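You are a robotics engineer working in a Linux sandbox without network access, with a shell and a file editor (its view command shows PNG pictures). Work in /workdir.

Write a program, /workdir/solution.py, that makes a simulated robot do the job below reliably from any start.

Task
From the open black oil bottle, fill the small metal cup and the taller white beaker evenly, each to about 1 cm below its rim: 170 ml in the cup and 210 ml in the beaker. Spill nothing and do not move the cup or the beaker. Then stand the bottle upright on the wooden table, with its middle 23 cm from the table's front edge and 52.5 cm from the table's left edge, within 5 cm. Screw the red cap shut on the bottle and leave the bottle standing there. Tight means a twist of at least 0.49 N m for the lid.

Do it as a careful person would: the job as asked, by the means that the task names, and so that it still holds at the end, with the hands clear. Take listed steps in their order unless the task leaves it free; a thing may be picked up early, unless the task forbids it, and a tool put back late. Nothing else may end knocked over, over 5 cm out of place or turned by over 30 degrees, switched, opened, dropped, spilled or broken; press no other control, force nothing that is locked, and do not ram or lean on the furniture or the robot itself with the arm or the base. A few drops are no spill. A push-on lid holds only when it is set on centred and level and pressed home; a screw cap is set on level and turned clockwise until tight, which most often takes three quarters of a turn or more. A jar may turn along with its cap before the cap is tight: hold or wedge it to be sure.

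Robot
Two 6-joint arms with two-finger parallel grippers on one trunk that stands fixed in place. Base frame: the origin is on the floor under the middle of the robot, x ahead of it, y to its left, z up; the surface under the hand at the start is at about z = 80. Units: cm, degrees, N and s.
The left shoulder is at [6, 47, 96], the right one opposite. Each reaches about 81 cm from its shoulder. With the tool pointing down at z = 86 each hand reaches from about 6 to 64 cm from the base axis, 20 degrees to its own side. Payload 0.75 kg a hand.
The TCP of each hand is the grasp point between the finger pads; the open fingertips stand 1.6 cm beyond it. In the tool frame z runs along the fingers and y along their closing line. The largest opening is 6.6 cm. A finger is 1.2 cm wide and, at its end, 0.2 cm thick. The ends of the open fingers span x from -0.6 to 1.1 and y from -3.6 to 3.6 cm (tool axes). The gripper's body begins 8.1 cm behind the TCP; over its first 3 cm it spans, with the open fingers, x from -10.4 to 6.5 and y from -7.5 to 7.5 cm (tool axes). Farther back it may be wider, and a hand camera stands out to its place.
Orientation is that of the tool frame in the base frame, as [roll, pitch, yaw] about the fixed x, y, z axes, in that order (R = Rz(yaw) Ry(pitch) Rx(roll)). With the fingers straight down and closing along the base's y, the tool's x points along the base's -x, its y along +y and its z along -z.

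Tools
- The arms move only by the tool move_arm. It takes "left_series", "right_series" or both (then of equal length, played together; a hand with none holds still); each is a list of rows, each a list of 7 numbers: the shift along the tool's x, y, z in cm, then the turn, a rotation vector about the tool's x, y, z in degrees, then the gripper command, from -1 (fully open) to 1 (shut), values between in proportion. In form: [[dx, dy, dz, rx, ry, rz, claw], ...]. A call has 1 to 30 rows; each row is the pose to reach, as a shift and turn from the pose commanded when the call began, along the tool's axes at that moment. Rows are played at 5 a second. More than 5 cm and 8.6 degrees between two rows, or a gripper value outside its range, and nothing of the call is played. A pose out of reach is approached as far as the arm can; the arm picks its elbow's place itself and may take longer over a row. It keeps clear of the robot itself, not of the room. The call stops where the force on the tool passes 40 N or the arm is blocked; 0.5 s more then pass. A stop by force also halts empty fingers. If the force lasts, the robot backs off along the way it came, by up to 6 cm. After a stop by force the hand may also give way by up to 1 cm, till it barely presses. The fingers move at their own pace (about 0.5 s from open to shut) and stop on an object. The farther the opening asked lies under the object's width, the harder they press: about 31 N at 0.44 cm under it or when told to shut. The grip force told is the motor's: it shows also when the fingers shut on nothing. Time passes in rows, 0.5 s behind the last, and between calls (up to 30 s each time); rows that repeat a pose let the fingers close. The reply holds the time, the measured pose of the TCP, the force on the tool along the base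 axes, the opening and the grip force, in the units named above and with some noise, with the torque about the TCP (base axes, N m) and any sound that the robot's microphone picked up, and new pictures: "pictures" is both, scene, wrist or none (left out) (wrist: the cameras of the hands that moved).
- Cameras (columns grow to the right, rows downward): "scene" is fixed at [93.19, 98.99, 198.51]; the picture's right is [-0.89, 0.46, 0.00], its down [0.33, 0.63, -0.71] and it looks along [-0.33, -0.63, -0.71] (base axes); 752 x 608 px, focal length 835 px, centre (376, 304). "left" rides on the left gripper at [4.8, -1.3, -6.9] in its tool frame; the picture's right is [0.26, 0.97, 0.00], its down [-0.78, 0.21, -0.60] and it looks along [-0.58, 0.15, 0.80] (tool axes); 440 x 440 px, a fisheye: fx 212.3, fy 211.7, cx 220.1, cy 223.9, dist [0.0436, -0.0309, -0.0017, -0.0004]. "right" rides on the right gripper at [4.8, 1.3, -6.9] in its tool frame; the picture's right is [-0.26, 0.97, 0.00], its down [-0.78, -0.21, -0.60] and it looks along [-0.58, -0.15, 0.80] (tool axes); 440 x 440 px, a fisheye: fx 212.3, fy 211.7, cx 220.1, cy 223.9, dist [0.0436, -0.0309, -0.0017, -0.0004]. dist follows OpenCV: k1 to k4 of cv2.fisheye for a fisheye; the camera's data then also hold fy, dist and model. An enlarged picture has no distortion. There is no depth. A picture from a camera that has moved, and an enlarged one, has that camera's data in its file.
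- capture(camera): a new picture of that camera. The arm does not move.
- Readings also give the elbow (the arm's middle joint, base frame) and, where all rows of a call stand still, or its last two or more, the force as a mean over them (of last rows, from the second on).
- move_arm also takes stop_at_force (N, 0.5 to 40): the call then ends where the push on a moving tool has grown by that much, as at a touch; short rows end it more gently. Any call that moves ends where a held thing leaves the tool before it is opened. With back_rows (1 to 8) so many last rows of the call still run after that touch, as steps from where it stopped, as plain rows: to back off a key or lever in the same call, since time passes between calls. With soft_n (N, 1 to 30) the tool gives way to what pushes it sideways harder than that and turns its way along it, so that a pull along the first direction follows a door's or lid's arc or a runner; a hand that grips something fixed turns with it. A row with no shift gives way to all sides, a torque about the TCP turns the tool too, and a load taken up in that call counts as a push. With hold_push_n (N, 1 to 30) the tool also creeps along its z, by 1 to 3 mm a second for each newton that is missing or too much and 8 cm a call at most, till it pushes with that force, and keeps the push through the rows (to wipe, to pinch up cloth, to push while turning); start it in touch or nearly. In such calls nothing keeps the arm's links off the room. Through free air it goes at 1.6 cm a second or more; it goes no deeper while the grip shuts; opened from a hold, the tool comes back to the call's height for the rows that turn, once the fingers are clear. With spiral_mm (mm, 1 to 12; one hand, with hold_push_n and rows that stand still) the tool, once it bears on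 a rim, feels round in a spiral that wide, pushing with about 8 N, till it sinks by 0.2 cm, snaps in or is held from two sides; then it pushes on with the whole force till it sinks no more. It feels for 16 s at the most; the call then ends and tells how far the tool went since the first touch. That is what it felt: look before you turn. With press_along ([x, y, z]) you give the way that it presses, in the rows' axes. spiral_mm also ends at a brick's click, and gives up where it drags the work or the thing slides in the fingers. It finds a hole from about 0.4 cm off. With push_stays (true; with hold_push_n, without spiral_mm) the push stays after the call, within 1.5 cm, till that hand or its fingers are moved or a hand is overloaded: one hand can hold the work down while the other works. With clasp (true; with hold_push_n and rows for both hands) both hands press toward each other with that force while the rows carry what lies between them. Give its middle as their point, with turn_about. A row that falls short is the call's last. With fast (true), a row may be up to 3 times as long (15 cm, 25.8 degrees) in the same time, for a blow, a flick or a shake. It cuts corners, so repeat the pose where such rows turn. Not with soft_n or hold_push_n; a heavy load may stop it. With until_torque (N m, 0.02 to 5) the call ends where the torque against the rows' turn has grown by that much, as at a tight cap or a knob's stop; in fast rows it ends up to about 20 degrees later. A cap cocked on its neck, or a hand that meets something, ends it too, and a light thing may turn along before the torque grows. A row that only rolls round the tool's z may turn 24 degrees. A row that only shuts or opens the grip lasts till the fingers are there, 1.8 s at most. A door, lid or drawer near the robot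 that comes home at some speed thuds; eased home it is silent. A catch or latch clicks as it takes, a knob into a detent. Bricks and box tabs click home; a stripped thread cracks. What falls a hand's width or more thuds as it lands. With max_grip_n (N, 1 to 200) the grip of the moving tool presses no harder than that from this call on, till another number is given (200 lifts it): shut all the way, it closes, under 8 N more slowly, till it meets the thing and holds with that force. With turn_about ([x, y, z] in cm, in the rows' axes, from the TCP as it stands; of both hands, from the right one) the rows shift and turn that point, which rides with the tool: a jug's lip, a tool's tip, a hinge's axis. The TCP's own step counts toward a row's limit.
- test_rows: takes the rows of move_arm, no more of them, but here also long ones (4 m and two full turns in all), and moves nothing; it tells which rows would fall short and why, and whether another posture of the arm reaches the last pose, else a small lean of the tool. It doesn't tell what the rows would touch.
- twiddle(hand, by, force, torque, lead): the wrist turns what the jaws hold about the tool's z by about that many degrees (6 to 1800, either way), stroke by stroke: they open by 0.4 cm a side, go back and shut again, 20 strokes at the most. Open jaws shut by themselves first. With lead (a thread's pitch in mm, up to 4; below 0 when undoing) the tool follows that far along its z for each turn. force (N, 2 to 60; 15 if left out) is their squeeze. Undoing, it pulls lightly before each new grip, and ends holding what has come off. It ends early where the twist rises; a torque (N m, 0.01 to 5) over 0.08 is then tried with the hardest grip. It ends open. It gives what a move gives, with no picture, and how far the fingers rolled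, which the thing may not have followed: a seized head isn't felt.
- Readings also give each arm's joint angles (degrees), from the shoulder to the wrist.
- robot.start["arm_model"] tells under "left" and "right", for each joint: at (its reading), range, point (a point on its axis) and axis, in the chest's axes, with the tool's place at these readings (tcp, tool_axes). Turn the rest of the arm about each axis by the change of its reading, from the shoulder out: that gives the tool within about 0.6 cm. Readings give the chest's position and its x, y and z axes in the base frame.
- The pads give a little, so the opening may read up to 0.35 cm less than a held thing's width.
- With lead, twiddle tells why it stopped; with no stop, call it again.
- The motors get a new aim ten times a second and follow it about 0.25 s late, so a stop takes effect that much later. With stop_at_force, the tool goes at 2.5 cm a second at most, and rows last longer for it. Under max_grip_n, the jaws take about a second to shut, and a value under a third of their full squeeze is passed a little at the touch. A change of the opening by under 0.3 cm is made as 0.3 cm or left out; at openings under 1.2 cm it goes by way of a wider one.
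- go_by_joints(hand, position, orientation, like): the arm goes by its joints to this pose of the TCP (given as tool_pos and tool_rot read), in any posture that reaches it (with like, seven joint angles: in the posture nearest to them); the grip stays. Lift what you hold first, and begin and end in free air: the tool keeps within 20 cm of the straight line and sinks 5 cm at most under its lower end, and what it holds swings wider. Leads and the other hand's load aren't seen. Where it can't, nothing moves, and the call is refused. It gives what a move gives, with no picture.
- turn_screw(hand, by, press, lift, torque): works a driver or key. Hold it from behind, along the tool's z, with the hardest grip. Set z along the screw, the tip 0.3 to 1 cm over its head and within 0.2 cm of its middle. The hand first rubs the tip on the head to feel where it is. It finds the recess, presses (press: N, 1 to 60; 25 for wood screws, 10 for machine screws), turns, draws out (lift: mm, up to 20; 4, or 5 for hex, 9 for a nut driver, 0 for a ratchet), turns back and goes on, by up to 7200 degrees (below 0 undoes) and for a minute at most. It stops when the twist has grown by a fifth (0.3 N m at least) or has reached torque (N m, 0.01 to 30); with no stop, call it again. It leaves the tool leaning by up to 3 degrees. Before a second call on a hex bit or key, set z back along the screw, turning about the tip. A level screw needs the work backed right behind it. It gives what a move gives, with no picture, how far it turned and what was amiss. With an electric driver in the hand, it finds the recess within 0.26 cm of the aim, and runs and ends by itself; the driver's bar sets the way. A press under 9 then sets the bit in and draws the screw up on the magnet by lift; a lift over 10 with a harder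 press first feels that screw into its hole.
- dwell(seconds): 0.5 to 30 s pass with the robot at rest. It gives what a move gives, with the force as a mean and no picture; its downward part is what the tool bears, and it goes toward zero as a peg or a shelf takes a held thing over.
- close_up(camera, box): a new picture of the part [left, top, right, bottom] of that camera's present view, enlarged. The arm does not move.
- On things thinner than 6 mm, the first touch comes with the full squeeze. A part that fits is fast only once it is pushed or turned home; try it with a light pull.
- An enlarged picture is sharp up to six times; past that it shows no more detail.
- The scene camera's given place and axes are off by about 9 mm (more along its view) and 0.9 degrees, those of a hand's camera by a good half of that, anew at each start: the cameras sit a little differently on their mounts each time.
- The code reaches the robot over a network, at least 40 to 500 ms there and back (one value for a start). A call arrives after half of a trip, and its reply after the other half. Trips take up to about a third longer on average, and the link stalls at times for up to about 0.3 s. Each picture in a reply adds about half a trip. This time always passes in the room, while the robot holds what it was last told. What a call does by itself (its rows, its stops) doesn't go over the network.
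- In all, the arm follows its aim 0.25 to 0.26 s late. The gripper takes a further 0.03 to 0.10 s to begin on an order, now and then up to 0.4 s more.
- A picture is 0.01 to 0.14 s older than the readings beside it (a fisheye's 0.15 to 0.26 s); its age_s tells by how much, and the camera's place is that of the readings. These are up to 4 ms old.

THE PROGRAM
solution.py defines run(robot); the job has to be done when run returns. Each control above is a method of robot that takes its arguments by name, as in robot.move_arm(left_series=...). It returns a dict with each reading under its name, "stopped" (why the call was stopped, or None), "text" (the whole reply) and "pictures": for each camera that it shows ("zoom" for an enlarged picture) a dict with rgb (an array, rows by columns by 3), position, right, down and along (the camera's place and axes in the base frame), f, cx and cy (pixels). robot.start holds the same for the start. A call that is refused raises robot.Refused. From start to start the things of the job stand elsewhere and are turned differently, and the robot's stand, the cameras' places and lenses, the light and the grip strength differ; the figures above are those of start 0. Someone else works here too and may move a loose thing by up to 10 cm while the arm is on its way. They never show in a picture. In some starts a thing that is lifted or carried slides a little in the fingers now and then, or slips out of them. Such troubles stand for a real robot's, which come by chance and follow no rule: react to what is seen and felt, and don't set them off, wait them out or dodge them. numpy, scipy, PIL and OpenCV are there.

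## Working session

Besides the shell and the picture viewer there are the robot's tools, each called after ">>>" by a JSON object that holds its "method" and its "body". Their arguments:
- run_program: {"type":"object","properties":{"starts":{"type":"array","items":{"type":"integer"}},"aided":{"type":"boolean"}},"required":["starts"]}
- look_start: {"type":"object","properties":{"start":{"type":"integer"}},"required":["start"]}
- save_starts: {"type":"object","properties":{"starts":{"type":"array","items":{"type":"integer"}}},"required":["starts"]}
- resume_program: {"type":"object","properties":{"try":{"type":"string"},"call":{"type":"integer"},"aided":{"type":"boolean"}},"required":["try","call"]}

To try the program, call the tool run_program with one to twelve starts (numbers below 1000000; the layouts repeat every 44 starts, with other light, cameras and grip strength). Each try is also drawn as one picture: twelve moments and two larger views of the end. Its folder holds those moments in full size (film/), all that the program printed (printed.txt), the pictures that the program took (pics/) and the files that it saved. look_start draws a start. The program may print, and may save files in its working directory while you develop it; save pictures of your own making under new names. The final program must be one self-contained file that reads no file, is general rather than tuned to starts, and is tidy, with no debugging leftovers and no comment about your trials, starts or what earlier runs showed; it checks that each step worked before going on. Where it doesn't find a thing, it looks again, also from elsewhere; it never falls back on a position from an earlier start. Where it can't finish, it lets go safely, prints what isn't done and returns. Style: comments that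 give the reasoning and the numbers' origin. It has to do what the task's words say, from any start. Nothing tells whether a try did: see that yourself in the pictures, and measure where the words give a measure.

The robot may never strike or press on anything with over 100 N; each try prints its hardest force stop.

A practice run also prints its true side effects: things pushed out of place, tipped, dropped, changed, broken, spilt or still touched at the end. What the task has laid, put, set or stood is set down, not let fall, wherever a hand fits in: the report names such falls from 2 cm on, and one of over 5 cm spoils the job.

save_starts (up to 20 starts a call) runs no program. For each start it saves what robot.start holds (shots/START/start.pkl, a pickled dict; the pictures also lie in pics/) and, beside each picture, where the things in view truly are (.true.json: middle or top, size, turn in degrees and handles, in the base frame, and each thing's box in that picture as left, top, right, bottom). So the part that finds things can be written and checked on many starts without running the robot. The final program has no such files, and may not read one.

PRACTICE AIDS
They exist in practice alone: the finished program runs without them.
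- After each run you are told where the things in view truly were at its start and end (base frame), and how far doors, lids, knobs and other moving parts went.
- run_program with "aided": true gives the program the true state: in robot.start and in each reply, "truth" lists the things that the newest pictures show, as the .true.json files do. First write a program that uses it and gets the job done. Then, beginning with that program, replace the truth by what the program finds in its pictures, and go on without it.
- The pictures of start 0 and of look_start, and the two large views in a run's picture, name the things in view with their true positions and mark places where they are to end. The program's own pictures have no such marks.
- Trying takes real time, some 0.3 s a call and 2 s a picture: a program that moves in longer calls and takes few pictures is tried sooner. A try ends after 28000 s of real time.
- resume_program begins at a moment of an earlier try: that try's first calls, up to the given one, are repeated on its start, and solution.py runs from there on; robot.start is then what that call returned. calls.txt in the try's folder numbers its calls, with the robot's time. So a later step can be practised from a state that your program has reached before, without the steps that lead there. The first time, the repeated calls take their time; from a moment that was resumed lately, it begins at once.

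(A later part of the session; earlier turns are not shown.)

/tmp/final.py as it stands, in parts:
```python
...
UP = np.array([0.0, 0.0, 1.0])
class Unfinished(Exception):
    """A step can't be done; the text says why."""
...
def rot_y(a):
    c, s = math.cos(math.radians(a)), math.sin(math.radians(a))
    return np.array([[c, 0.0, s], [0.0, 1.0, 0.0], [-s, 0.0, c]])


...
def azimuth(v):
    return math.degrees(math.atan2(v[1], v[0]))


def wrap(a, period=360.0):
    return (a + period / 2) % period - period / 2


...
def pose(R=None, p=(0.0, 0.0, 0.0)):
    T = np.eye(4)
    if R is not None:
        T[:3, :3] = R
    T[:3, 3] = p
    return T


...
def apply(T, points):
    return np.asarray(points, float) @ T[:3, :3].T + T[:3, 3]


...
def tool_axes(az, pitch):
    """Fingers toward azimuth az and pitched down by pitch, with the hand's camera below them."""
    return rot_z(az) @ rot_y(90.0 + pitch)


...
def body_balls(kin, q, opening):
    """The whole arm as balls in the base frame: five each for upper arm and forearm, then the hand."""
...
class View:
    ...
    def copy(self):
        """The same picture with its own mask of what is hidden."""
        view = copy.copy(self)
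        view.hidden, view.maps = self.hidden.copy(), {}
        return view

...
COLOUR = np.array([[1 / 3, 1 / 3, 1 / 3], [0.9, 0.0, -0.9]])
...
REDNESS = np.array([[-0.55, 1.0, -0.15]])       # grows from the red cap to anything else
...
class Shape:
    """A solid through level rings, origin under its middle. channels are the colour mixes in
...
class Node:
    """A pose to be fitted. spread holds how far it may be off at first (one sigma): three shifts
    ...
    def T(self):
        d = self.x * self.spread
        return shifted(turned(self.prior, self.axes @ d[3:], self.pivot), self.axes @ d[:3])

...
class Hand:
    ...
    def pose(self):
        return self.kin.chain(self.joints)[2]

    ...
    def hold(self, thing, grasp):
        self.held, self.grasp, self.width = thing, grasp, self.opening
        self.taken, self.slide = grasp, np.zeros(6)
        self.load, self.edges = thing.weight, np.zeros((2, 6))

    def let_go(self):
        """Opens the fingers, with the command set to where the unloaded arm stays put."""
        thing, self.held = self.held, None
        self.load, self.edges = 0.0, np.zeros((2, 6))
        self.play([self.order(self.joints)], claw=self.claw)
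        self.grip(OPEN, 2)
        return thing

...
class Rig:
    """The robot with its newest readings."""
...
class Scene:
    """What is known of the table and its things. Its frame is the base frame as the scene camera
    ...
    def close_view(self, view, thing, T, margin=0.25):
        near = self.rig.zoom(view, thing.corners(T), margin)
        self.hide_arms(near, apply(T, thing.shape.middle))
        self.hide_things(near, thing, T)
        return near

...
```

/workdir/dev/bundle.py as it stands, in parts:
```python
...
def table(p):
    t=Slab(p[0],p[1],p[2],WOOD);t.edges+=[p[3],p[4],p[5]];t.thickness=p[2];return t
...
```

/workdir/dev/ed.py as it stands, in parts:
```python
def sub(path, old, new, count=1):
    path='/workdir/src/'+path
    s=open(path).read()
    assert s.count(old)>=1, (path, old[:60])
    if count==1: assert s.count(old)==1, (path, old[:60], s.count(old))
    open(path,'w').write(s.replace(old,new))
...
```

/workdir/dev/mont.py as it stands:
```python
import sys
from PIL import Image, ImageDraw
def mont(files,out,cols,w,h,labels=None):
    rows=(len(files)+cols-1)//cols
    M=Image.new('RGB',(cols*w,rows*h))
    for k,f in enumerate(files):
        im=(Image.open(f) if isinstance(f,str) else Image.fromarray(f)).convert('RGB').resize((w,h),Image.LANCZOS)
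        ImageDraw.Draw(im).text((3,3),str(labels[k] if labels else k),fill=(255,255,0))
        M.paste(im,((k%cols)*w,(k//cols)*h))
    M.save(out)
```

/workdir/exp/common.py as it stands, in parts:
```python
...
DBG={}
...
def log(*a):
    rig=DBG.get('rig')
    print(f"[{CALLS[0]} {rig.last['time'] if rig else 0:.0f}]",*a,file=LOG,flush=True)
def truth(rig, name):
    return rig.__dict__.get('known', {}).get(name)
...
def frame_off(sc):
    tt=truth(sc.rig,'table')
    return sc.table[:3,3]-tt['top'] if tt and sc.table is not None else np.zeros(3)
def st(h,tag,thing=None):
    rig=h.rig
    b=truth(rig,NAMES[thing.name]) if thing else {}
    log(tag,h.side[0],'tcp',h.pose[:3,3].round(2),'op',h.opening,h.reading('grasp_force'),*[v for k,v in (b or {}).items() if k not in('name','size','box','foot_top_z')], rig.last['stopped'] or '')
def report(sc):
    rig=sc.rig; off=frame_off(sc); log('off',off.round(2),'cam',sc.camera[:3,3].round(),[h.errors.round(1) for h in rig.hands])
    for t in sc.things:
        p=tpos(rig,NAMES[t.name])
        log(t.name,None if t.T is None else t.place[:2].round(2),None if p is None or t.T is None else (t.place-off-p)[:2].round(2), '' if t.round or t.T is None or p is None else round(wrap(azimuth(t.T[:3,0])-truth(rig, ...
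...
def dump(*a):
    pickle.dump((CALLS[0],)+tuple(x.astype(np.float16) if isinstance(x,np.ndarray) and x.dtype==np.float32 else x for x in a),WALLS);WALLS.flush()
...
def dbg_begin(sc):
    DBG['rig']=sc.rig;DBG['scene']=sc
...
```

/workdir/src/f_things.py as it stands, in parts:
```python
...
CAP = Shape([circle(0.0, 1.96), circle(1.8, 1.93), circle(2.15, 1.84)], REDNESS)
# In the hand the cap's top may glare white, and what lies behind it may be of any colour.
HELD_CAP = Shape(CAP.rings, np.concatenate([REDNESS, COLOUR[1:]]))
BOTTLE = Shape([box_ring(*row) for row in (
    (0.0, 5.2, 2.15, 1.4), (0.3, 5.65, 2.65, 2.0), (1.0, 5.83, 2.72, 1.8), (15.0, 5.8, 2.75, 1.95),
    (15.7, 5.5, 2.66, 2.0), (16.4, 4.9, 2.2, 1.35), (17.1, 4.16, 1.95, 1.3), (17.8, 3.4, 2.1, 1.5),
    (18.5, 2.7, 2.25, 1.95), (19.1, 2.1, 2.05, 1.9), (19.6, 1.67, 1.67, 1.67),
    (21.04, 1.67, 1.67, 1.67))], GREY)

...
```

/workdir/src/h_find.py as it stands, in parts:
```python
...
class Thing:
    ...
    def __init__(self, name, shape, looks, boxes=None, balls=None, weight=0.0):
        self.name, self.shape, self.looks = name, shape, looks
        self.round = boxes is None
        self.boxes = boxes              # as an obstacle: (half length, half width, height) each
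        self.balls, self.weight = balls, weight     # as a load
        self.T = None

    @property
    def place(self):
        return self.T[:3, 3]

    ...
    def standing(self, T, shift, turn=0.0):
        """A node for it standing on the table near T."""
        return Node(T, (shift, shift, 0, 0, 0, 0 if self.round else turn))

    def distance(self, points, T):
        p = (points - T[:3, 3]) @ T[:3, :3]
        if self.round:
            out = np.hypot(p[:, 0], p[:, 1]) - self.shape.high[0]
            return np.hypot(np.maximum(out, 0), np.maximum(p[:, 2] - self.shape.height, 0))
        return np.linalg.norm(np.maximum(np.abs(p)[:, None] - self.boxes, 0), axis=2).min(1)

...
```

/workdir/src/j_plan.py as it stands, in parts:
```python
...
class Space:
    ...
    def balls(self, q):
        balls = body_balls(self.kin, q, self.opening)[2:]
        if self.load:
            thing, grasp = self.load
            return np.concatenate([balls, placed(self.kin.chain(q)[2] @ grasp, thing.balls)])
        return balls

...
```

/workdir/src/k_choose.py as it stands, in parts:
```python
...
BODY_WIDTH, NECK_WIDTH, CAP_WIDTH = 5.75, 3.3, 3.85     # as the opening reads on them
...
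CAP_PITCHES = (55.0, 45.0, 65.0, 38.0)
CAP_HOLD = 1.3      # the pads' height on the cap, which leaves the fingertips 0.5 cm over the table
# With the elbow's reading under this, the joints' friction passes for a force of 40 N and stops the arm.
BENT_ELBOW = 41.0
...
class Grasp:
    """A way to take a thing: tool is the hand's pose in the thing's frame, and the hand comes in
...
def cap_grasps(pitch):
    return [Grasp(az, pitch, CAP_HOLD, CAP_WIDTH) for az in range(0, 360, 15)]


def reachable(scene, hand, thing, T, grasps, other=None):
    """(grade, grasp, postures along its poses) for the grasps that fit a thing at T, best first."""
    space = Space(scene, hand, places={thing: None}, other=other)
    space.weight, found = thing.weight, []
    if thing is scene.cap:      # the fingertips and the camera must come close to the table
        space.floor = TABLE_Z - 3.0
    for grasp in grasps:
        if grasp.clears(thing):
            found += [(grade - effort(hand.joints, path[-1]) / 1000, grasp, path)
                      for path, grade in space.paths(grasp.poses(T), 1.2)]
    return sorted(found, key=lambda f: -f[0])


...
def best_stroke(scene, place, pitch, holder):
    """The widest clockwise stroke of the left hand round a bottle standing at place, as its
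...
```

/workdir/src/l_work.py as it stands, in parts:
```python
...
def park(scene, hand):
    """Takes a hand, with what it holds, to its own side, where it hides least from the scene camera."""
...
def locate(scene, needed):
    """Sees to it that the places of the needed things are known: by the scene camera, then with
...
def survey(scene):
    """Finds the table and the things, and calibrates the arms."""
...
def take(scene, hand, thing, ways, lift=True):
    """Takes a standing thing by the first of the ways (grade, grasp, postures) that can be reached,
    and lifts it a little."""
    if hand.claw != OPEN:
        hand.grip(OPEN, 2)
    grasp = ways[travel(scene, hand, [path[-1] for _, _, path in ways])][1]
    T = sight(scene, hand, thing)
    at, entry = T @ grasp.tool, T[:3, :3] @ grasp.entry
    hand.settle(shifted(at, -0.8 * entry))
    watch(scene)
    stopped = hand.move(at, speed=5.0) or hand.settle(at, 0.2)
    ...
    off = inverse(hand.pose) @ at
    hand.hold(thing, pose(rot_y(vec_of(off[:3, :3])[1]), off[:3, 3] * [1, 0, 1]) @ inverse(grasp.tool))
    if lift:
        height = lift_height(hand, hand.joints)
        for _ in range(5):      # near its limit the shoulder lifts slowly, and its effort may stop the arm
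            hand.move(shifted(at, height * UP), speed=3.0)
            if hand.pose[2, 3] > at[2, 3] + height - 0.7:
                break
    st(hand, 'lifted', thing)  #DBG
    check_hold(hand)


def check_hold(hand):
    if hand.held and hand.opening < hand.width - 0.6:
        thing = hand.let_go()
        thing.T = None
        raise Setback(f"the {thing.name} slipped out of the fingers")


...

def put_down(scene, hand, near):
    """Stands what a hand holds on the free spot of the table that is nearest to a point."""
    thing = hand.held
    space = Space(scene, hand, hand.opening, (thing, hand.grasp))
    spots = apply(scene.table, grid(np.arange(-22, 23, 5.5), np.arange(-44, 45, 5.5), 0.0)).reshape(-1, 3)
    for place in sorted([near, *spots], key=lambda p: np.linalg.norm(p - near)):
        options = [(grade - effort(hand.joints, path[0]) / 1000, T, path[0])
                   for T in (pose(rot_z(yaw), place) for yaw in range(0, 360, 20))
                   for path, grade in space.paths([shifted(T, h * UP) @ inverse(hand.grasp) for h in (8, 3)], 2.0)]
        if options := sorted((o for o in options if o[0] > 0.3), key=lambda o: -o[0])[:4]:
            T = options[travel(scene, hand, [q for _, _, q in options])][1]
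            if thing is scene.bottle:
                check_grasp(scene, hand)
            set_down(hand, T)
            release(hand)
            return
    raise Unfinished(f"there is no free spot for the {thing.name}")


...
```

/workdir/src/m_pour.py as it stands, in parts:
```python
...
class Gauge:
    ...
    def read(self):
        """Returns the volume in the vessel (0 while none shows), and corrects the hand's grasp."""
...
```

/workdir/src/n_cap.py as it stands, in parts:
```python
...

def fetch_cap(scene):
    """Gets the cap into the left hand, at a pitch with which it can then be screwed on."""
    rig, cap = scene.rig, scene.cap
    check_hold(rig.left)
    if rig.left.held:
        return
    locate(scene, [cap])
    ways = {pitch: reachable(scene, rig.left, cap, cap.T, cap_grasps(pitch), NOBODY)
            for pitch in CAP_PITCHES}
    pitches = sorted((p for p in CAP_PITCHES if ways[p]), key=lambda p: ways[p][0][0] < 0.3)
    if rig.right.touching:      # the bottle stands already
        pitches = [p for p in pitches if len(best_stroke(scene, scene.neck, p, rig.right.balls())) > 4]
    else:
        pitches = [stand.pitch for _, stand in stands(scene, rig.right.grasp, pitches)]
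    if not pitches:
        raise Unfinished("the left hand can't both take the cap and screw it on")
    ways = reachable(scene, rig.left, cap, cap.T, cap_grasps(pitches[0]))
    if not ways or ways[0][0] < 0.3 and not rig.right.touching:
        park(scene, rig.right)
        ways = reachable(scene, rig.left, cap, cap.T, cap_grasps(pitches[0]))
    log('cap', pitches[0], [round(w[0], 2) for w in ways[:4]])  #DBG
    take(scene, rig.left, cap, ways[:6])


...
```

View /workdir/m.png

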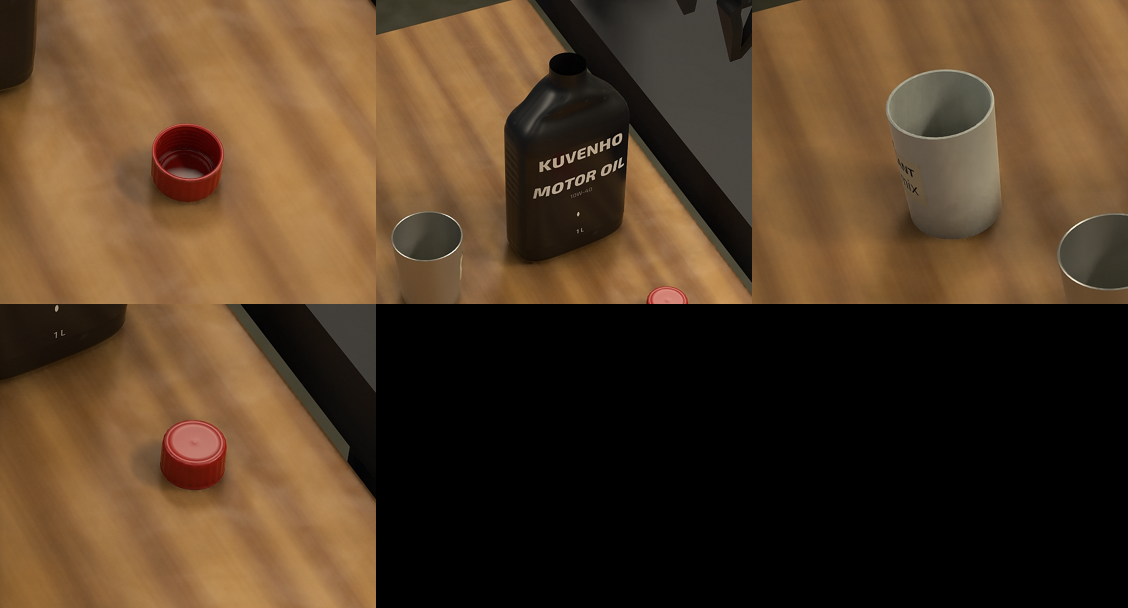

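```bash
cd /workdir && cp -r src src_w7 && cat dev/ed.py dev/fake.py dev/ck.py exp/trouble.py exp/e60.py final.sh build.sh && python3 -c "
import pickle;d=pickle.load(open('shots/0/start.pkl','rb'));print(d['arm_model']['left']['range'])"
```

```text
def sub(path, old, new, count=1):
    path='/workdir/src/'+path
    s=open(path).read()
    assert s.count(old)>=1, (path, old[:60])
    if count==1: assert s.count(old)==1, (path, old[:60], s.count(old))
    open(path,'w').write(s.replace(old,new))
def span(path, first, until, new):
    path='/workdir/src/'+path
    s=open(path).read()
    a=s.index(first); b=s.index(until,a) if until else len(s)
    open(path,'w').write(s[:a]+new+s[b:])
exec(open('/workdir/dev/lib.py').read())
def layouts():
    L={}
    for i in list(range(48))+[88,89]:
        for c in ['left','right','scene']:
            for t in json.load(open(f'/workdir/shots/{i}/pics/000_{c}.true.json'))['things']: L.setdefault(i%44,{})[t['name']]=t
    return L
LAY=layouts()
class R: pass
def put(h,q):
    full=np.zeros(7);full[JOINTS]=q;T=h.kin.chain(q)[2]
    h.rig.last.update({h.side+'_joint angles':full,h.side+'_tool_pos':T[:3,3],h.side+'_tool_rot':Rotation.from_matrix(T[:3,:3]).as_euler('xyz',degrees=True)})
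def fake(i):
    r=R();r.start=pickle.load(open(f'/workdir/shots/{i}/start.pkl','rb'));rig=Rig(r);sc=Scene(rig);L=LAY[i%44]
    sc.camera=View(r.start['pictures']['scene'],'scene').T
    sc.table=pose(None,L['long wooden table']['top'] if 'long wooden table' in L else [50,7.5,80])
    for t,n in zip(sc.things,('motor oil bottle','oil cup','coolant beaker','lid')): t.T=tpose(L[n]) if n in L else None
    return rig,sc
exec(open('/workdir/dev/fake.py').read())
import warnings,base64,zlib;warnings.simplefilter('ignore')
DBG={}
def load_ck(path):
    exec(open(path).read(),globals())
    d=pickle.loads(zlib.decompress(base64.b64decode(CHECKPOINT)))
    class Old: start=d['start']
    rig=Rig(Old); rig.last=d['last']; sc=Scene(rig); sc.__dict__.update(d['scene'])
    for t,T in zip(sc.things,d['things']): t.__dict__.update(T)
    for h,s in zip(rig.hands,d['hands']):
        h.__dict__.update(s); h.kin=h.nominal.moved(h.errors[:6],h.errors[6:]); h.held=getattr(sc,s['held']) if s['held'] else None
    return rig,sc
# test-only: emulated troubles, chosen by layout
def drop(side, name, low, high, when=lambda sc: True):
    def f(sc, call):
        h = getattr(sc.rig, side)
        if call == 'move_arm' and h.held and h.held.name == name and when(sc) and not h.touching:
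            T = h.pose @ h.grasp
            if low < T[2, 3] - TABLE_Z < high and T[2, 2] > 0.99 and all(np.linalg.norm((t.place - T[:3, 3])[:2]) > 9.5 for t in sc.standing() if t.shape.height > 3):
                log('TROUBLE drop', name, T[:3, 3].round(1))
                sc.rig.last.update(sc.rig.robot.move_arm(**{side + '_series': [[0.0] * 6 + [-1.0]] * 4 + [[0.0] * 6 + [1.0]] * 5}))
                return True
    return f
def move(name, side, dist, d, turn=0.0, when=lambda sc: True):
    def f(sc, call):
        t, h = getattr(sc, name), getattr(sc.rig, side)
        if call == 'move_arm' and t in sc.standing() and when(sc) and np.linalg.norm((h.pose[:3, 3] - t.place)[:2]) < dist and h.pose[2, 3] < 112:
            log('TROUBLE move', name)
            t.T = shifted(turned(t.T, turn * UP, t.place), d)
            return True
    return f
def blind(name):
    def f(sc, call):
        old = Scene.find
        def find(self, view, thing):
            return False if thing.name == name and view.camera == 'scene' and not self.cap_tried and self.beaker.filled + self.cup.filled < (1000 if name == 'cap' else 1) else old(self, view, thing)
        Scene.find = find
        return True
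    return f
TROUBLES = {
    (26.6, 0.9): [drop('right', 'bottle', 1.0, 13), drop('left', 'cap', 1.0, 6)],            # 9
    (35.8, 11.3): [drop('right', 'bottle', 0.8, 6)],                                          # 16 neck handover
    (37.9, 15.2): [drop('left', 'bottle', 0.8, 6), move('cap', 'left', 25, [5.0, 4.0, 0])],   # 10
    (27.7, 1.3): [move('bottle', 'right', 30, [4.0, 5.0, 0], 20), move('cup', 'right', 25, [3.0, 5.0, 0], when=lambda s: s.rig.right.held),
                  drop('right', 'bottle', 3, 13, when=lambda s: s.cup.filled > 100 and s.beaker.filled > 100)],   # 17
    (25.5, -6.5): [blind('cap')],                                                             # 19
    (28.1, -5.6): [blind('bottle')],                                                          # 33
    (33.0, -5.4): [blind('cup')],                                                             # 23
}
_call3 = Rig.call
def _troubled(self, name, **a):
    r = _call3(self, name, **a)
    if 'pending' not in DBG:
        b = [t for t in self.robot.start['truth'] if t['name'].endswith('bottle')]
        DBG['pending'] = list(TROUBLES.get(tuple(b[0]['centre'][:2]), [])) if b else []
        log('troubles', len(DBG['pending']))
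    for f in DBG['pending']:
        if DBG.get('scene') and f(DBG['scene'], name):
            DBG['pending'].remove(f)
            break
    return r
Rig.call = _troubled
def spiral(hand, T, r0, r1, speed):
    t = np.linspace(0, 1, 17)[1:]
    poses = [shifted(T, (r0 + (r1 - r0) * s) * heading(360 * s)) for s in t]
    return hand.drive(hand.kin.follow(hand.joints, poses), speed=speed)

def run(robot):
    scene = restore(robot)
    hand, right = scene.rig.left, scene.rig.right
    holder = body_balls(right.kin, right.joints, BODY_WIDTH)
    stroke = best_stroke(scene, scene.neck, cap_pitch(hand), holder)
    first = int(np.argmax([min(q[2], BENT_ELBOW + 20.0) for q in stroke[:-3]]))
    start = hand.kin.chain(stroke[first])[2]
    def level_cap(point):
        tool = inverse(hand.grasp)
        return pose(rot_z(azimuth(start[:3, 2]) - azimuth(tool[:3, 2])), point) @ tool
    above = hand.kin.follow(stroke[first], line(start, level_cap(scene.neck + (NECK_TOP + 2.5) * UP)))
    travel(scene, hand, above[-1:])
    scene.fix(hand)
    for miss in [np.zeros(3)] + [0.3 * heading(a) for a in (0, 90, 180, 270)] + [0.45 * heading(a) for a in (45, 135, 225)]:
        for _ in range(3):
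            rim = level_cap(sight_mouth(scene) + miss + (NECK_TOP - BOTTLE.height) * UP)
            over, close = shifted(rim, 1.3 * UP), shifted(rim, 0.35 * UP)
            d, a = gap(hand.pose, over)
            hand.settle(over, 0.1)
            if d < 1.0 and a < 3.0:
                break
        for height in (0.95, 0.65):
            hand.move(shifted(rim, height * UP), speed=2.0)
        hand.settle(close, 0.06, 3)
        sunk = hand.lower(close, 2.4, 0.5)
        st(hand, f'MISS {miss.round(2)} sunk {sunk:.2f} {(hand.pose - close)[:2, 3].round(2)}', scene.cap)
        if sunk < 1.2:
            press = shifted(close, -(sunk + 0.5) * UP)
            for r in np.arange(0.0, 0.8, 0.13):
                spiral(hand, press, r, r + 0.13, 1.5)
                now = close[2, 3] - hand.pose[2, 3]
                scene.view(hand)
                st(hand, f'   r {r+0.13:.2f} sunk {now:.2f} {(hand.pose - close)[:2, 3].round(2)}', scene.cap)
                if now > sunk + 0.3:
                    break
            here = hand.pose
            sunk = close[2, 3] - here[2, 3] + hand.lower(here, 2.0, 0.6)
            scene.view(hand)
            st(hand, f'   finally sunk {sunk:.2f}', scene.cap); st(right, '   ', scene.bottle)
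        hand.move(shifted(hand.pose, (over[2, 3] - hand.pose[2, 3]) * UP), speed=3.0)
        hand.touching = False
#!/bin/bash
# the file to hand in: no debugging lines, no helpers
cd /workdir
cat src/[a-y]_*.py src/z_run.py | grep -v '#DBG' > ${1:-solution.py}
echo >> ${1:-solution.py}
python3 - ${1:-solution.py} <<'PY'
import sys,re
p=sys.argv[1]; s=open(p).read().rstrip('\n')+'\n'; open(p,'w').write(s); compile(s,p,'exec'); print(len(s.splitlines()),'lines, longest',max(map(len,s.splitlines())))
PY
python3 dev/lint.py ${1:-solution.py}
#!/bin/bash
# usage: build.sh main.py [modules...]  -> solution.py
cd /workdir
cat src/[a-y]_*.py "$@" > solution.py
python3 -m py_compile solution.py && wc -l solution.py
[[-175.0, 175.0], [-104.0, 70.0], [0.0, 0.0], [2.0, 178.0], [-175.0, 175.0], [-105.0, 126.0], [-175.0, 175.0]]
```

```bash
cd /workdir && cat src/m_pour.py
```

```text
# ---------------------------------------------------------------------------------------------
# Pouring
# ---------------------------------------------------------------------------------------------

def far_wall(view, vessel):
    """The inner wall that faces the camera, unrolled: the rows' heights from the rim down, the
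    colours, and which of them are in view."""
    eye, height = view.T[:3, 3] - vessel.place, vessel.shape.height
    z = np.arange(height - 0.2, 0.6, -0.03)
    around = np.array([heading(azimuth(-eye) + a) for a in range(-72, 73, 3)])
    points = vessel.radius(z)[:, None, None] * around + z[:, None, None] * UP
    at_rim = points + (eye - points) * ((height - z) / (eye[2] - z))[:, None, None]
    uv = view.project(points + vessel.place)
    seen = view.usable(uv) & (np.linalg.norm(at_rim[..., :2], axis=2) < vessel.wide - 0.15)
    return z, sample(cv2.GaussianBlur(view.pixels, (0, 0), 0.8), uv), seen


def blueness(colours):
    return (colours[..., 2] + 2) / (colours[..., :2].mean(2) + 2)


def oil_level(z, colours, seen, dry):
    """The height of the oil on an unrolled wall, or 0 while none shows. dry is the dry wall's share
    of blue. At the oil's edge the brightness drops by 5 % or more from row to row, elsewhere on the
    wall by 2 % at most; and below the edge the oil takes out the blue, except where it mirrors a lamp."""
    wet = (blueness(colours) < 0.85 * dry) & seen
    drop = -ndimage.gaussian_filter1d(np.log(colours.mean(2) + 2), 2.0, axis=0, order=1, mode="nearest")
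    whole = ndimage.minimum_filter1d(seen, 7, axis=0, mode="nearest")
    step = np.array([np.median(row[ok]) if ok.sum() > 4 else 0.0 for row, ok in zip(drop, whole)])
    for i in np.flatnonzero((step > 0.028) & (step == ndimage.maximum_filter1d(step, 15))):
        if wet[i:i + 50].sum() > 0.25 * seen[i:i + 50].sum():
            DBG['step'] = step[i], step[:max(1, i - 12)].max(), wet[i:i + 50].sum() / seen[i:i + 50].sum()  #DBG
            return z[i]
    DBG['step'] = 0, step.max(), 0  #DBG
    # Without a clear edge, the level is what parts the wall best into dry above and wet below.
    below = np.cumsum((2 * wet.sum(1) - seen.sum(1))[::-1])[::-1]
    return z[below.argmax()] if below.max() > 100 else 0.0


class Gauge:
    """Watches a pour through the scene camera or the left hand's: the vessel, the bottle above
    it and the level, all in one enlarged picture."""

    def __init__(self, scene, vessel, hand):
        self.scene, self.vessel = scene, vessel
        self.whole = scene.view(hand)
        self.turn = 1.0 if hand else 0.15   # how far the camera may point otherwise than thought

    def read(self):
        """Returns the volume in the vessel (0 while none shows), and corrects the hand's grasp."""
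        scene, vessel, hand = self.scene, self.vessel, self.scene.rig.right
        check_hold(hand)
        bottle = hand.pose @ hand.grasp
        shoulder = apply(bottle, box_ring(14.0, 5.8, 2.75, 1.9, 2))
        view = scene.rig.zoom(self.whole, np.concatenate([vessel.corners(), shoulder]), 0.05)
        scene.hide_arms(view, vessel.top, loads=False)
        bare = view.copy()
        scene.hide_things(view, vessel, vessel.T)
        hide_shape(view, BOTTLE, bottle, 5)
        # The camera is turned to fit the vessel, so that bottle and vessel are right to each other.
        camera = Node(view.T, (0, 0, 0) + (self.turn,) * 3)
        sight = Sight(view, camera, vessel.shape, Node(vessel.T), 0.03)
        search([sight], [camera], 2, (9, 5, 5, 3, 3, 2), 300)
        refine([sight], [camera])
        if sight.match < 0.45 or sight.shown < 0.25:
            vessel.T = None
            raise Setback(f"the {vessel.name} is not to be seen under the bottle")
        bare.T = view.T
        scene.track(hand, bare, 0.7)
        hide_shape(view, BOTTLE, hand.pose @ hand.grasp, 4)
        z, colours, seen = far_wall(view, vessel)
        dump('wall', vessel.name, view.camera, z, colours, seen)  #DBG
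        if seen[(z > z[0] - 2.0) & (z < z[0] - 0.5)].sum(1).min() < 7:
            raise Setback(f"the inside of the {vessel.name} is hidden")
        dry = vessel.dry.setdefault(view.camera, np.median(blueness(colours)[:20][seen[:20]]))
        level = oil_level(z, colours, seen, dry)
        DBG['g'] = f'v {sight.match:.2f} {sight.shown:.2f} b {DBG.get("track")} depth {vessel.shape.height - level:.2f}'  #DBG
        return vessel.volume(level) if level else 0.0


def tilt_of(hand):
    return angle_between((hand.pose @ hand.grasp)[:3, 2], UP)


def tilt_to(hand, pour, end, spin):
    """Turns the bottle about its lip to a tilt. Returns why the arm stopped, or None."""
    start = tilt_of(hand)
    tilts = np.linspace(start, end, 2 + int(abs(end - start) / 2.5))[1:]
    bottles = [pour.bottle(t, np.interp(t, Pour.TILTS, pour.heights)) for t in tilts]
    path = hand.kin.follow(hand.joints, [B @ inverse(hand.grasp) for B in bottles])
    return hand.drive(path or [pour.posture(t) for t in tilts], spin=spin)


def approach(scene, vessel):
    """Brings the upright bottle over a vessel. Returns the pour and the gauge that watches it."""
    rig = scene.rig
    # A pour that the scene camera can watch saves bringing the left hand, and is worth 0.5 more.
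    options = sorted(pours(scene, vessel, rig.right.grasp), key=lambda o: -o[0] - 0.5 * (o[2] >= 0.45))
    log('pours', vessel.name, [(round(g, 2), p.way, p.side, round(s, 2), round(p.heights[17], 1), round(p.strain, 2)) for g, p, s in options[:4]])  #DBG
    space = Space(scene, rig.right, BODY_WIDTH, (scene.bottle, rig.right.grasp))
    for grade, pour, seen in options[:10]:
        if seen >= 0.45:
            plain = [p for g, p, s in options if s >= 0.45 and grade - 0.3 < g <= grade][:6]
            park(scene, rig.left)
            return plain[travel(scene, rig.right, [p.path[0] for p in plain])], Gauge(scene, vessel, None)
        swept = np.concatenate([space.balls(q) for q in pour.path[::3]])
        posts = [(ease + 2.0 * shown, q) for ease, q in lookouts(scene, rig.left, vessel.top, swept)
                 if (shown := pour.seen_from((rig.left.kin.chain(q)[2] @ rig.left.mount)[:3, 3], space)) >= 0.45]
        log('posts', [round(p[0], 2) for p in posts])  #DBG
        if posts:
            park(scene, rig.left)
            travel(scene, rig.right, [pour.path[0]])
            travel(scene, rig.left, [q for _, q in sorted(posts, key=lambda p: -p[0])[:4]])
            scene.fix(rig.left)
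            return pour, Gauge(scene, vessel, rig.left)
    if not options:
        raise Unfinished(f"there is no way to pour into the {vessel.name}")
    # The arm is slimmer than its balls, so the scene camera may yet see enough; the gauge tells.
    pour = max(options, key=lambda o: o[2] + 0.2 * o[0])[1]
    park(scene, rig.left)
    travel(scene, rig.right, [pour.path[0]])
    return pour, Gauge(scene, vessel, None)


# Measured by pouring with a steady tilt: each degree brings some 38 ml more above the lip, and
# E ml above the lip run out at E * E / 770 ml/s.
ML_PER_DEGREE, OUTFLOW = 38.0, 770.0


def run_in(scene, gauge, volume):
    """Yields the tilts to go to, from one at which nothing flows, until the vessel is about to hold volume."""
    history, tilt = [], scene.dry_tilt
    while tilt < Pour.TILTS[-1]:
        yield tilt
        now = gauge.read()
        history.append((scene.rig.last["time"], now))
        shown = [h for h in history[-3:] if h[1] > 0]
        cycle = history[-1][0] - history[-2][0] if len(history) > 1 else 2.5
        flow = max(0.0, np.polyfit(*zip(*shown), 1)[0]) if len(shown) > 1 else 0.0
        log(f'  tilt {tilt:.2f}/{tilt_of(scene.rig.right):.2f} V {now:.0f} Q {flow:.1f}', DBG['g'], lip_error(scene, DBG['pour']))  #DBG
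        # What is on its way, and what runs until the bottle is back, makes some 1.5 s of flow.
        if now + flow * (1.5 + 0.5 * cycle) >= volume - 1.0:
            scene.dry_tilt = max(scene.dry_tilt, tilt - 3.0)
            return
        step = 0.2 * cycle      # while nothing shows: the flow then never passes 8 ml/s
        if len(shown) > 1:
            wanted = np.clip((volume - now) / (4.0 + 2.0 * cycle), 1.5, 6.0)
            more = math.sqrt(wanted * OUTFLOW) - math.sqrt(flow * OUTFLOW)
            step = np.clip((0.5 * more + flow * cycle) / ML_PER_DEGREE, -0.5, step)
        tilt += step
    raise Unfinished("the bottle is empty")


def fill(scene, vessel, later):
    """Fills a vessel to within 6 ml of what it should hold; later are the vessels still to come."""
    hand, bottle = scene.rig.right, scene.bottle
    hold_bottle(scene, [vessel] + later)
    locate(scene, [scene.cup, scene.beaker])
    pour, gauge = approach(scene, vessel)
    DBG['pour'] = pour  #DBG

    def turn(to, spin):
        if stopped := tilt_to(hand, pour, to, spin):
            raise Setback(f"the right arm stopped: {stopped}")

    try:
        # Before the bottle comes close to the vessel, both are checked once more.
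        turn(45.0, 18.0)
        watch(scene)
        check_grasp(scene, hand)
        turn(scene.dry_tilt - 4.0, 18.0)
        for _ in range(4):
            for to in run_in(scene, gauge, vessel.wanted):
                turn(to, 8.0)
            turn(tilt_of(hand) - 7.0, 25.0)
            scene.rig.call("dwell", seconds=2.5)    # the stream ends, the last drops fall
            now = gauge.read()
            log('settled', vessel.name, round(now, 1), DBG['g'])  #DBG
            hand.load = bottle.weight = bottle.weight - OIL_DENSITY * (now - vessel.filled)
            vessel.filled = now
            if now > vessel.wanted - 6.0:
                break
    finally:
        # Whatever has happened, the stream must end while the lip is still over the vessel.
        if hand.held and tilt_of(hand) > scene.dry_tilt - 2.0:
            tilt_to(hand, pour, scene.dry_tilt - 6.0, 25.0)
            scene.rig.call("dwell", seconds=2.5)
        for spin in (20.0, 10.0, 10.0, 10.0):
            if not hand.held or not tilt_to(hand, pour, 0.0, spin):
                break
```

```bash
cd /workdir && python3 - <<'EOF'
exec(open('dev/ed.py').read())
sub('f_things.py', '''HELD_CAP = Shape(CAP.rings, np.concatenate([REDNESS, COLOUR[1:]]))
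''','''HELD_CAP = Shape(CAP.rings, np.concatenate([REDNESS, COLOUR[1:]]))
CAP_HOLD = 1.3      # the pads' height on the cap, which leaves the fingertips 0.5 cm over the table
# After a fall the cap may rest on its top, or on its side (top toward -x, origin under the hold).
FLIPPED_CAP = Shape([CAP.height * UP - ring for ring in CAP.rings[::-1]], REDNESS)
LYING_CAP = Shape([apply(pose(rot_y(-90.0), [CAP_HOLD, 0.0, CAP.high[0]]), r) for r in CAP.rings], REDNESS)
''')
sub('k_choose.py','''CAP_HOLD = 1.3      # the pads' height on the cap, which leaves the fingertips 0.5 cm over the table
''','''# These lie a quarter turn apart, and at both the gripper's body just clears the table.
TIP_PITCHES = (40.0, 130.0)
''')
sub('k_choose.py','''def reachable(scene''','''def tip_grasps(shape):
    """The grasps with which a fallen cap's top comes up when the hand changes its pitch."""
    if shape is LYING_CAP:
        return [Grasp(az, pitch, shape.middle[2], CAP_WIDTH) for az, pitch in zip((0, 180), TIP_PITCHES)]
    return [grasp for pitch in TIP_PITCHES for grasp in cap_grasps(pitch)]


def reachable(scene''')
sub('h_find.py','''        return Node(T, (shift, shift, 0, 0, 0, 0 if self.round else turn))''','''        return Node(T, (shift, shift, 0, 0, 0, turn if self.shape in (BOTTLE, LYING_CAP) else 0))''')
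sub('h_find.py','''- self.shape.high[0]
            return''','''- self.shape.high[1]
            return''')
sub('h_find.py','''        self.T = None

    @property
    def place''','''        self.T = None
        self.fallen = False             # whether it has slipped out of a hand

    @property
    def place''')
sub('l_work.py','''        thing = hand.let_go()
        thing.T = None
''','''        thing = hand.let_go()
        thing.T, thing.fallen = None, True
''')
sub('l_work.py','''    and lifts it a little."""''','''    and lifts it a little. Returns the grasp."""''')
sub('l_work.py','''    st(hand, 'lifted', thing)  #DBG
    check_hold(hand)
''','''    st(hand, 'lifted', thing)  #DBG
    check_hold(hand)
    return grasp
''')
sub('l_work.py','''def put_down(scene, hand, near):
    """Stands what a hand holds on the free spot of the table that is nearest to a point."""''','''def put_down(scene, hand, near, suits=lambda T: True):
    """Stands what a hand holds on the free spot of the table that is nearest to a point, in a pose
    that suits."""''')
sub('l_work.py','''        if options := sorted((o for o in options if o[0] > 0.3), key=lambda o: -o[0])[:4]:''','''        if options := sorted((o for o in options if o[0] > 0.3 and suits(o[1])), key=lambda o: -o[0])[:4]:''')
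sub('n_cap.py','''def fetch_cap(scene):''','''def tip_cap(scene, ways):
    """Takes a fallen cap so that it is turned by a quarter when it is set down again."""
    hand, cap = scene.rig.left, scene.cap
    first = take(scene, hand, cap, ways).hold[0] == TIP_PITCHES[0]
    middle = apply(hand.grasp, cap.shape.middle)
    R = (tool_axes(0.0, TIP_PITCHES[1]) if first else tool_axes(180.0, TIP_PITCHES[0])).T
    cap.shape = CAP if cap.shape is LYING_CAP else LYING_CAP
    hand.hold(cap, pose(R, middle - R @ cap.shape.middle))


def right_cap(scene):
    """Sees to it that a cap that has fallen stands upright, where the left hand can take it."""
    hand, cap = scene.rig.left, scene.cap

    def ways_on(T):
        grasps = cap_grasps(CAP_PITCHES[0]) if cap.shape is CAP else tip_grasps(cap.shape)
        return [way for way in reachable(scene, hand, cap, T, grasps) if way[0] > 0.3][:6]

    for _ in range(7):
        if hand.held:
            put_down(scene, hand, cap.place, ways_on)
            if cap.shape is CAP:
                cap.T = None        # it is sought anew, which shows whether the right end is up
        locate(scene, [cap])
        ways = ways_on(cap.T)
        log('right_cap', [k for k in ('CAP', 'FLIPPED_CAP', 'LYING_CAP') if globals()[k] is cap.shape], cap.place.round(1), round(azimuth(cap.T[:3, 0])), [(round(w[0], 2), w[1].hold[0]) for w in ways])  #DBG
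        if ways and cap.shape is CAP:
            cap.fallen = False
            return
        if ways:
            tip_cap(scene, ways)
        else:                       # it must first be moved, by any grasp that reaches it
            height, step = (cap.shape.middle[2], 180) if cap.shape is LYING_CAP else (CAP_HOLD, 15)
            grasps = [Grasp(az, pitch, height, CAP_WIDTH)
                      for az in range(0, 360, step) for pitch in (40.0, 65.0, 90.0, 115.0)]
            take(scene, hand, cap, reachable(scene, hand, cap, cap.T, grasps)[:6])
    raise Unfinished("the cap can't be stood upright")


def fetch_cap(scene):''')
sub('n_cap.py','''    check_hold(rig.left)
    if rig.left.held:
        return
    locate(scene, [cap])
''','''    check_hold(rig.left)
    if cap.fallen:
        right_cap(scene)
    if rig.left.held:
        return
    locate(scene, [cap])
''')
sub('n_cap.py','''        pitches = [p for p in pitches if len(best_stroke(scene, scene.neck, p, rig.right.balls())) > 4]''','''        holder = body_balls(rig.right.kin, rig.right.joints, BODY_WIDTH)
        pitches = [p for p in pitches if len(best_stroke(scene, scene.neck, p, holder)) > 4]''')
EOF
cat > exp/e70.py <<'EOF'
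SH=open('shots.pkl','wb')
def snap(scene, tag):
    cap=scene.cap; hand=scene.rig.left
    for h in (hand, None):
        if h is None: park(scene, hand)
        view=scene.close_view(scene.view(h), cap, cap.T)
        pickle.dump((tag, view.camera, view.rgb, view.f, view.c, view.T, view.hidden, cap.T, scene.table, truth(scene.rig,'lid'), frame_off(scene)), SH); SH.flush()
    st(hand, 'SNAP '+tag+' believed '+str((apply(cap.T,cap.shape.middle)-frame_off(scene)).round(1)), cap)
def run(robot):
    scene=Scene(Rig(robot)); dbg_begin(scene); survey(scene); report(scene)
    hand, cap = scene.rig.left, scene.cap
    park(scene, scene.rig.right)
    def ways_on(T):
        grasps = tip_grasps(cap.shape)
        return [way for way in reachable(scene, hand, cap, T, grasps) if way[0] > 0.3][:6]
    snap(scene,'up')
    for tag in ('lie_open_back','down','lie_top_back','up'):
        if cap.shape is CAP: cap.shape=FLIPPED_CAP
        for k in range(3):
          try:
            locate(scene,[cap])
            ways=ways_on(cap.T); log('ways',[(round(w[0],2),w[1].hold[0]) for w in ways])
            tip_cap(scene, ways)
            put_down(scene, hand, cap.place+[0,6,0], ways_on)
            snap(scene, tag)
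            break
          except Setback as e:
            log('SETBACK', e)
            if hand.held: raise
EOF
./build.sh exp/common.py exp/e70.py
```

```text
2631 solution.py
```

>>> {"method": "run_program", "body": {"starts": [551,532], "aided": true}}

```text
start 551: the program ran to its end; ended at 278 s after 164 calls; force stops 0; side effects: none; picture: runs/041_start551/film.png
truly, at the start (base frame, cm): motor oil bottle middle [33.0, -5.4, 91.1], turned -175.0 degrees; oil cup middle [48.1, -3.3, 83.8], turned 98.0 degrees; coolant beaker middle [53.8, -18.7, 84.5], turned -96.0 degrees; long wooden table top [50.0, 7.5, 80.0], turned 90.0 degrees; lid middle [29.0, 8.7, 81.1], turned 90.0 degrees
truly, at the end (base frame, cm): motor oil bottle middle [33.0, -5.4, 91.1], turned -175.0 degrees; oil cup middle [48.1, -3.3, 83.8], turned 98.0 degrees; coolant beaker middle [53.8, -18.7, 84.5], turned -96.0 degrees; long wooden table top [50.0, 7.5, 80.0], turned 90.0 degrees; lid middle [29.9, 32.1, 81.1], turned -94.0 degrees

start 532: the program ran to its end; ended at 279 s after 160 calls; force stops 0; side effects: none; picture: runs/041_start532/film.png
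truly, at the start (base frame, cm): motor oil bottle middle [62.1, 8.9, 91.1], turned -47.0 degrees; oil cup middle [71.6, -10.3, 83.8], turned 156.0 degrees; coolant beaker middle [53.5, -12.3, 84.5], turned -36.0 degrees; long wooden table top [50.0, 2.5, 80.0], turned 90.0 degrees; lid middle [41.2, 13.0, 81.1], turned 90.0 degrees
truly, at the end (base frame, cm): motor oil bottle middle [62.1, 8.9, 91.1], turned -47.0 degrees; oil cup middle [71.6, -10.3, 83.8], turned 156.0 degrees; coolant beaker middle [53.5, -12.3, 84.5], turned -36.0 degrees; long wooden table top [50.0, 2.5, 80.0], turned 90.0 degrees; lid middle [41.6, 36.9, 81.1], turned 73.0 degrees
```

```bash
cd /workdir && for s in 551 532; do grep -v "travel\|shut\|lifted" runs/041_start$s/log.txt | cut -c1-190 | tail -n +6; done; cat > dev/t_flip.py <<'EOF'
import pickle,sys,glob
sys.path.insert(0,'dev')
from mont import mont
def load(d):
    out=[];f=open(d+'/shots.pkl','rb')
    try:
        while 1: out.append(pickle.load(f))
    except EOFError: return out
if __name__=='__main__':
    S=[s for d in sys.argv[1:] for s in load(d)]
    ims=[]
    for s in S:
        h,w=s[2].shape[:2]; r=130 if s[1]=='scene' else 200
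        ims.append(s[2][h//2-r:h//2+r,w//2-r:w//2+r].copy())
    mont(ims,'m.png',10,150,150,[s[0][:13] for s in S])
EOF
python3 dev/t_flip.py runs/041_start551 runs/041_start532
```

```text
[21 22] SNAP up believed [29.   8.7 81.1] l tcp [ 38.54  50.28 116.94] op 6.59 0.1 [29.0, 8.7, 81.1] 90.0 0 False 
[22 22] ways [(0.9, 130.0), (0.9, 130.0), (0.9, 130.0), (0.89, 130.0), (0.89, 40.0), (0.89, 40.0)]
[29 31] sight cap 1.0 1.0 [0.07 0.09] 0.0
[33 40] at l tcp [28.68  9.59 81.97] op 6.59 0.1 [29.0, 8.7, 81.1] 90.0 0 False 
[45 65] down 0.94 l tcp [27.6  13.67 83.1 ] op 3.81 28.7 [28.8, 14.3, 82.0] 151.0 91 True 
[47 67]    TRUTH moved lid [28.8, 14.3, 82.0] [29.4, 13.9, 82.0] 150.0 90 [array([ 39., -50., 117.]), array([28., 14., 83.])]
[59 85] SNAP lie_open_back believed [28.9 14.5 82. ] l tcp [ 38.58  50.22 117.19] op 6.59 0.0 [29.4, 13.9, 82.0] 150.0 90 False 
[60 85] ways [(0.91, 130.0), (0.9, 40.0), (0.83, 40.0), (0.83, 130.0)]
[67 94] sight cap 0.93 1.0 [ 0.28 -0.2 ] 0.5
[70 101] at l tcp [28.7  15.23 82.61] op 6.59 0.0 [29.4, 13.9, 82.0] 150.0 90 False 
[82 132] down 1.20 l tcp [28.7  20.94 82.13] op 3.85 29.1 [29.8, 20.0, 81.1] 49.0 179 True 
[94 150] SNAP down believed [29.  20.7 81.1] l tcp [ 37.04  49.87 117.75] op 6.55 0.0 [29.8, 19.9, 81.1] 49.0 180 False 
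[95 150] ways [(0.92, 130.0), (0.92, 130.0), (0.92, 130.0), (0.92, 130.0), (0.91, 130.0), (0.9, 40.0)]
[102 159] sight cap 1.0 1.0 [ 0.39 -0.42] 0.0
[105 166] at l tcp [28.87 21.04 81.96] op 6.55 0.2 [29.8, 19.9, 81.1] 49.0 180 False 
[117 195] down 1.35 l tcp [28.45 27.67 82.68] op 3.84 28.5 [29.9, 26.4, 81.9] 169.0 90 True 
[129 212] SNAP lie_top_back believed [29.  26.9 82. ] l tcp [ 36.96  49.79 117.49] op 6.59 0.1 [29.9, 26.4, 82.0] 168.0 90 False 
[130 212] ways [(0.67, 130.0), (0.57, 130.0), (0.52, 40.0)]
[137 223] sight cap 1.0 1.0 [ 0.28 -0.1 ] 1.7
[140 230] at l tcp [28.15 25.84 82.54] op 6.59 0.1 [29.9, 26.4, 82.0] 168.0 90 False 
[152 262] down 1.22 l tcp [28.1  32.05 82.15] op 3.82 29.2 [29.9, 32.1, 81.1] -94.0 2 True 
[164 278] SNAP up believed [29.  32.7 81.1] l tcp [ 37.    49.73 117.5 ] op 6.59 0.0 [29.9, 32.1, 81.1] -94.0 0 False 
[20 22] SNAP up believed [41.3 12.7 81.1] l tcp [ 40.92  49.97 117.41] op 6.6 0.1 [41.2, 13.0, 81.1] 90.0 0 False 
[21 22] ways [(0.91, 130.0), (0.91, 130.0), (0.91, 130.0), (0.9, 40.0), (0.89, 40.0), (0.89, 130.0)]
[28 31] sight cap 0.91 1.0 [0.05 0.03] 0.0
[32 40] at l tcp [41.91 13.95 81.86] op 6.6 0.2 [41.2, 13.0, 81.1] 90.0 0 False 
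[43 68] down 0.93 l tcp [41.96 19.95 83.07] op 3.85 28.4 [41.4, 19.3, 82.0] -12.0 90 True 
[45 70]    TRUTH moved lid [41.4, 19.3, 82.0] [40.5, 19.5, 82.0] 170.0 90 [array([ 40., -51., 117.]), array([42., 20., 83.])]
[55 85] SNAP lie_open_back believed [41.3 18.9 82. ] l tcp [ 40.21  49.94 117.4 ] op 6.6 0.1 [40.5, 19.5, 82.0] 170.0 90 False 
[56 85] ways [(0.85, 130.0), (0.43, 40.0)]
[65 97] sight cap 0.95 1.0 [-0.79  0.22] 0.3
[68 104] at l tcp [40.64 18.46 82.61] op 6.6 0.0 [40.5, 19.5, 82.0] 170.0 90 False 
[79 134] down 0.86 l tcp [41.73 24.31 82.54] op 3.84 28.0 [41.6, 24.6, 81.1] -92.0 178 True 
[91 151] SNAP down believed [41.3 24.7 81.1] l tcp [ 40.34  49.88 117.19] op 6.6 0.2 [41.6, 24.6, 81.1] -92.0 180 False 
[92 151] ways [(0.93, 130.0), (0.92, 130.0), (0.92, 130.0), (0.92, 130.0), (0.91, 130.0), (0.91, 40.0)]
[99 160] sight cap 0.74 1.0 [ 0.39 -0.53] 0.0
[102 167] at l tcp [42.14 25.34 81.88] op 6.6 0.0 [41.6, 24.6, 81.1] -92.0 180 False 
[113 195] down 1.04 l tcp [42.05 32.18 82.88] op 3.85 27.8 [41.6, 31.6, 82.0] 170.0 90 True 
[125 213] SNAP lie_top_back believed [41.3 30.9 82. ] l tcp [ 40.27  49.84 117.37] op 6.6 0.1 [41.7, 31.6, 82.0] 169.0 90 False 
[126 213] ways [(0.89, 130.0), (0.87, 40.0), (0.61, 130.0)]
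[133 223] sight cap 1.0 1.0 [0.16 0.16] 0.8
[138 233] at l tcp [41.68 30.35 82.51] op 6.6 0.0 [41.7, 31.6, 82.0] 169.0 90 False 
[149 263] down 1.05 l tcp [41.63 36.54 82.4 ] op 3.82 28.1 [41.7, 36.9, 81.1] 73.0 1 True 
[160 279] SNAP up believed [41.3 36.7 81.1] l tcp [ 40.09  49.54 117.17] op 6.6 0.1 [41.6, 36.9, 81.1] 73.0 0 False 
```

View /workdir/m.png

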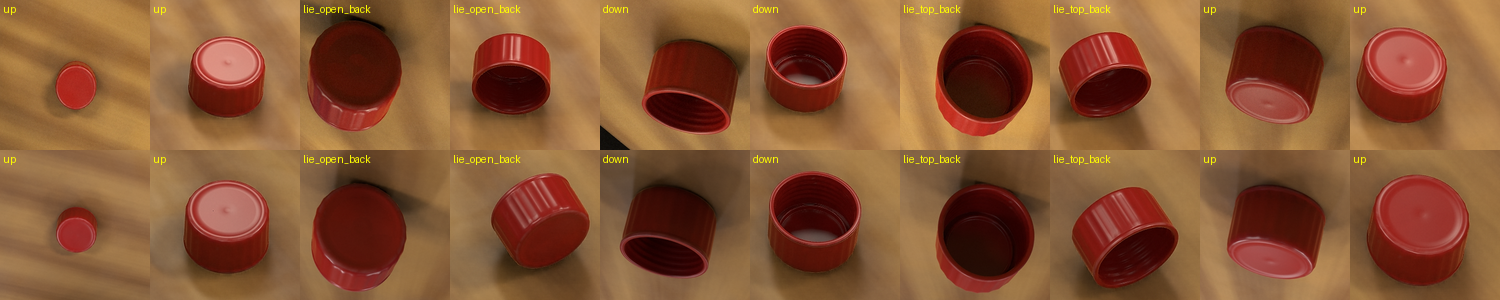

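```bash
cd /workdir && python3 - <<'EOF'
s=open('exp/e70.py').read()
s=s.replace("for tag in ('lie_open_back','down','lie_top_back','up'):","rng=np.random.default_rng(int(abs(cap.place[0])*1000))\n    for tag in ('lie_open_back','down','lie_top_back'):")
s=s.replace("put_down(scene, hand, cap.place+[0,6,0], ways_on)","want=rng.uniform(0,360); put_down(scene, hand, np.array([rng.uniform(32,52),scene.table[1,3]+rng.uniform(5,35),80]), lambda T: abs(wrap(azimuth(T[:3,0])-want))<50 and ways_on(T))")
open('exp/e71.py','w').write(s)
EOF
./build.sh exp/common.py exp/e71.py
```

```text
2632 solution.py
```

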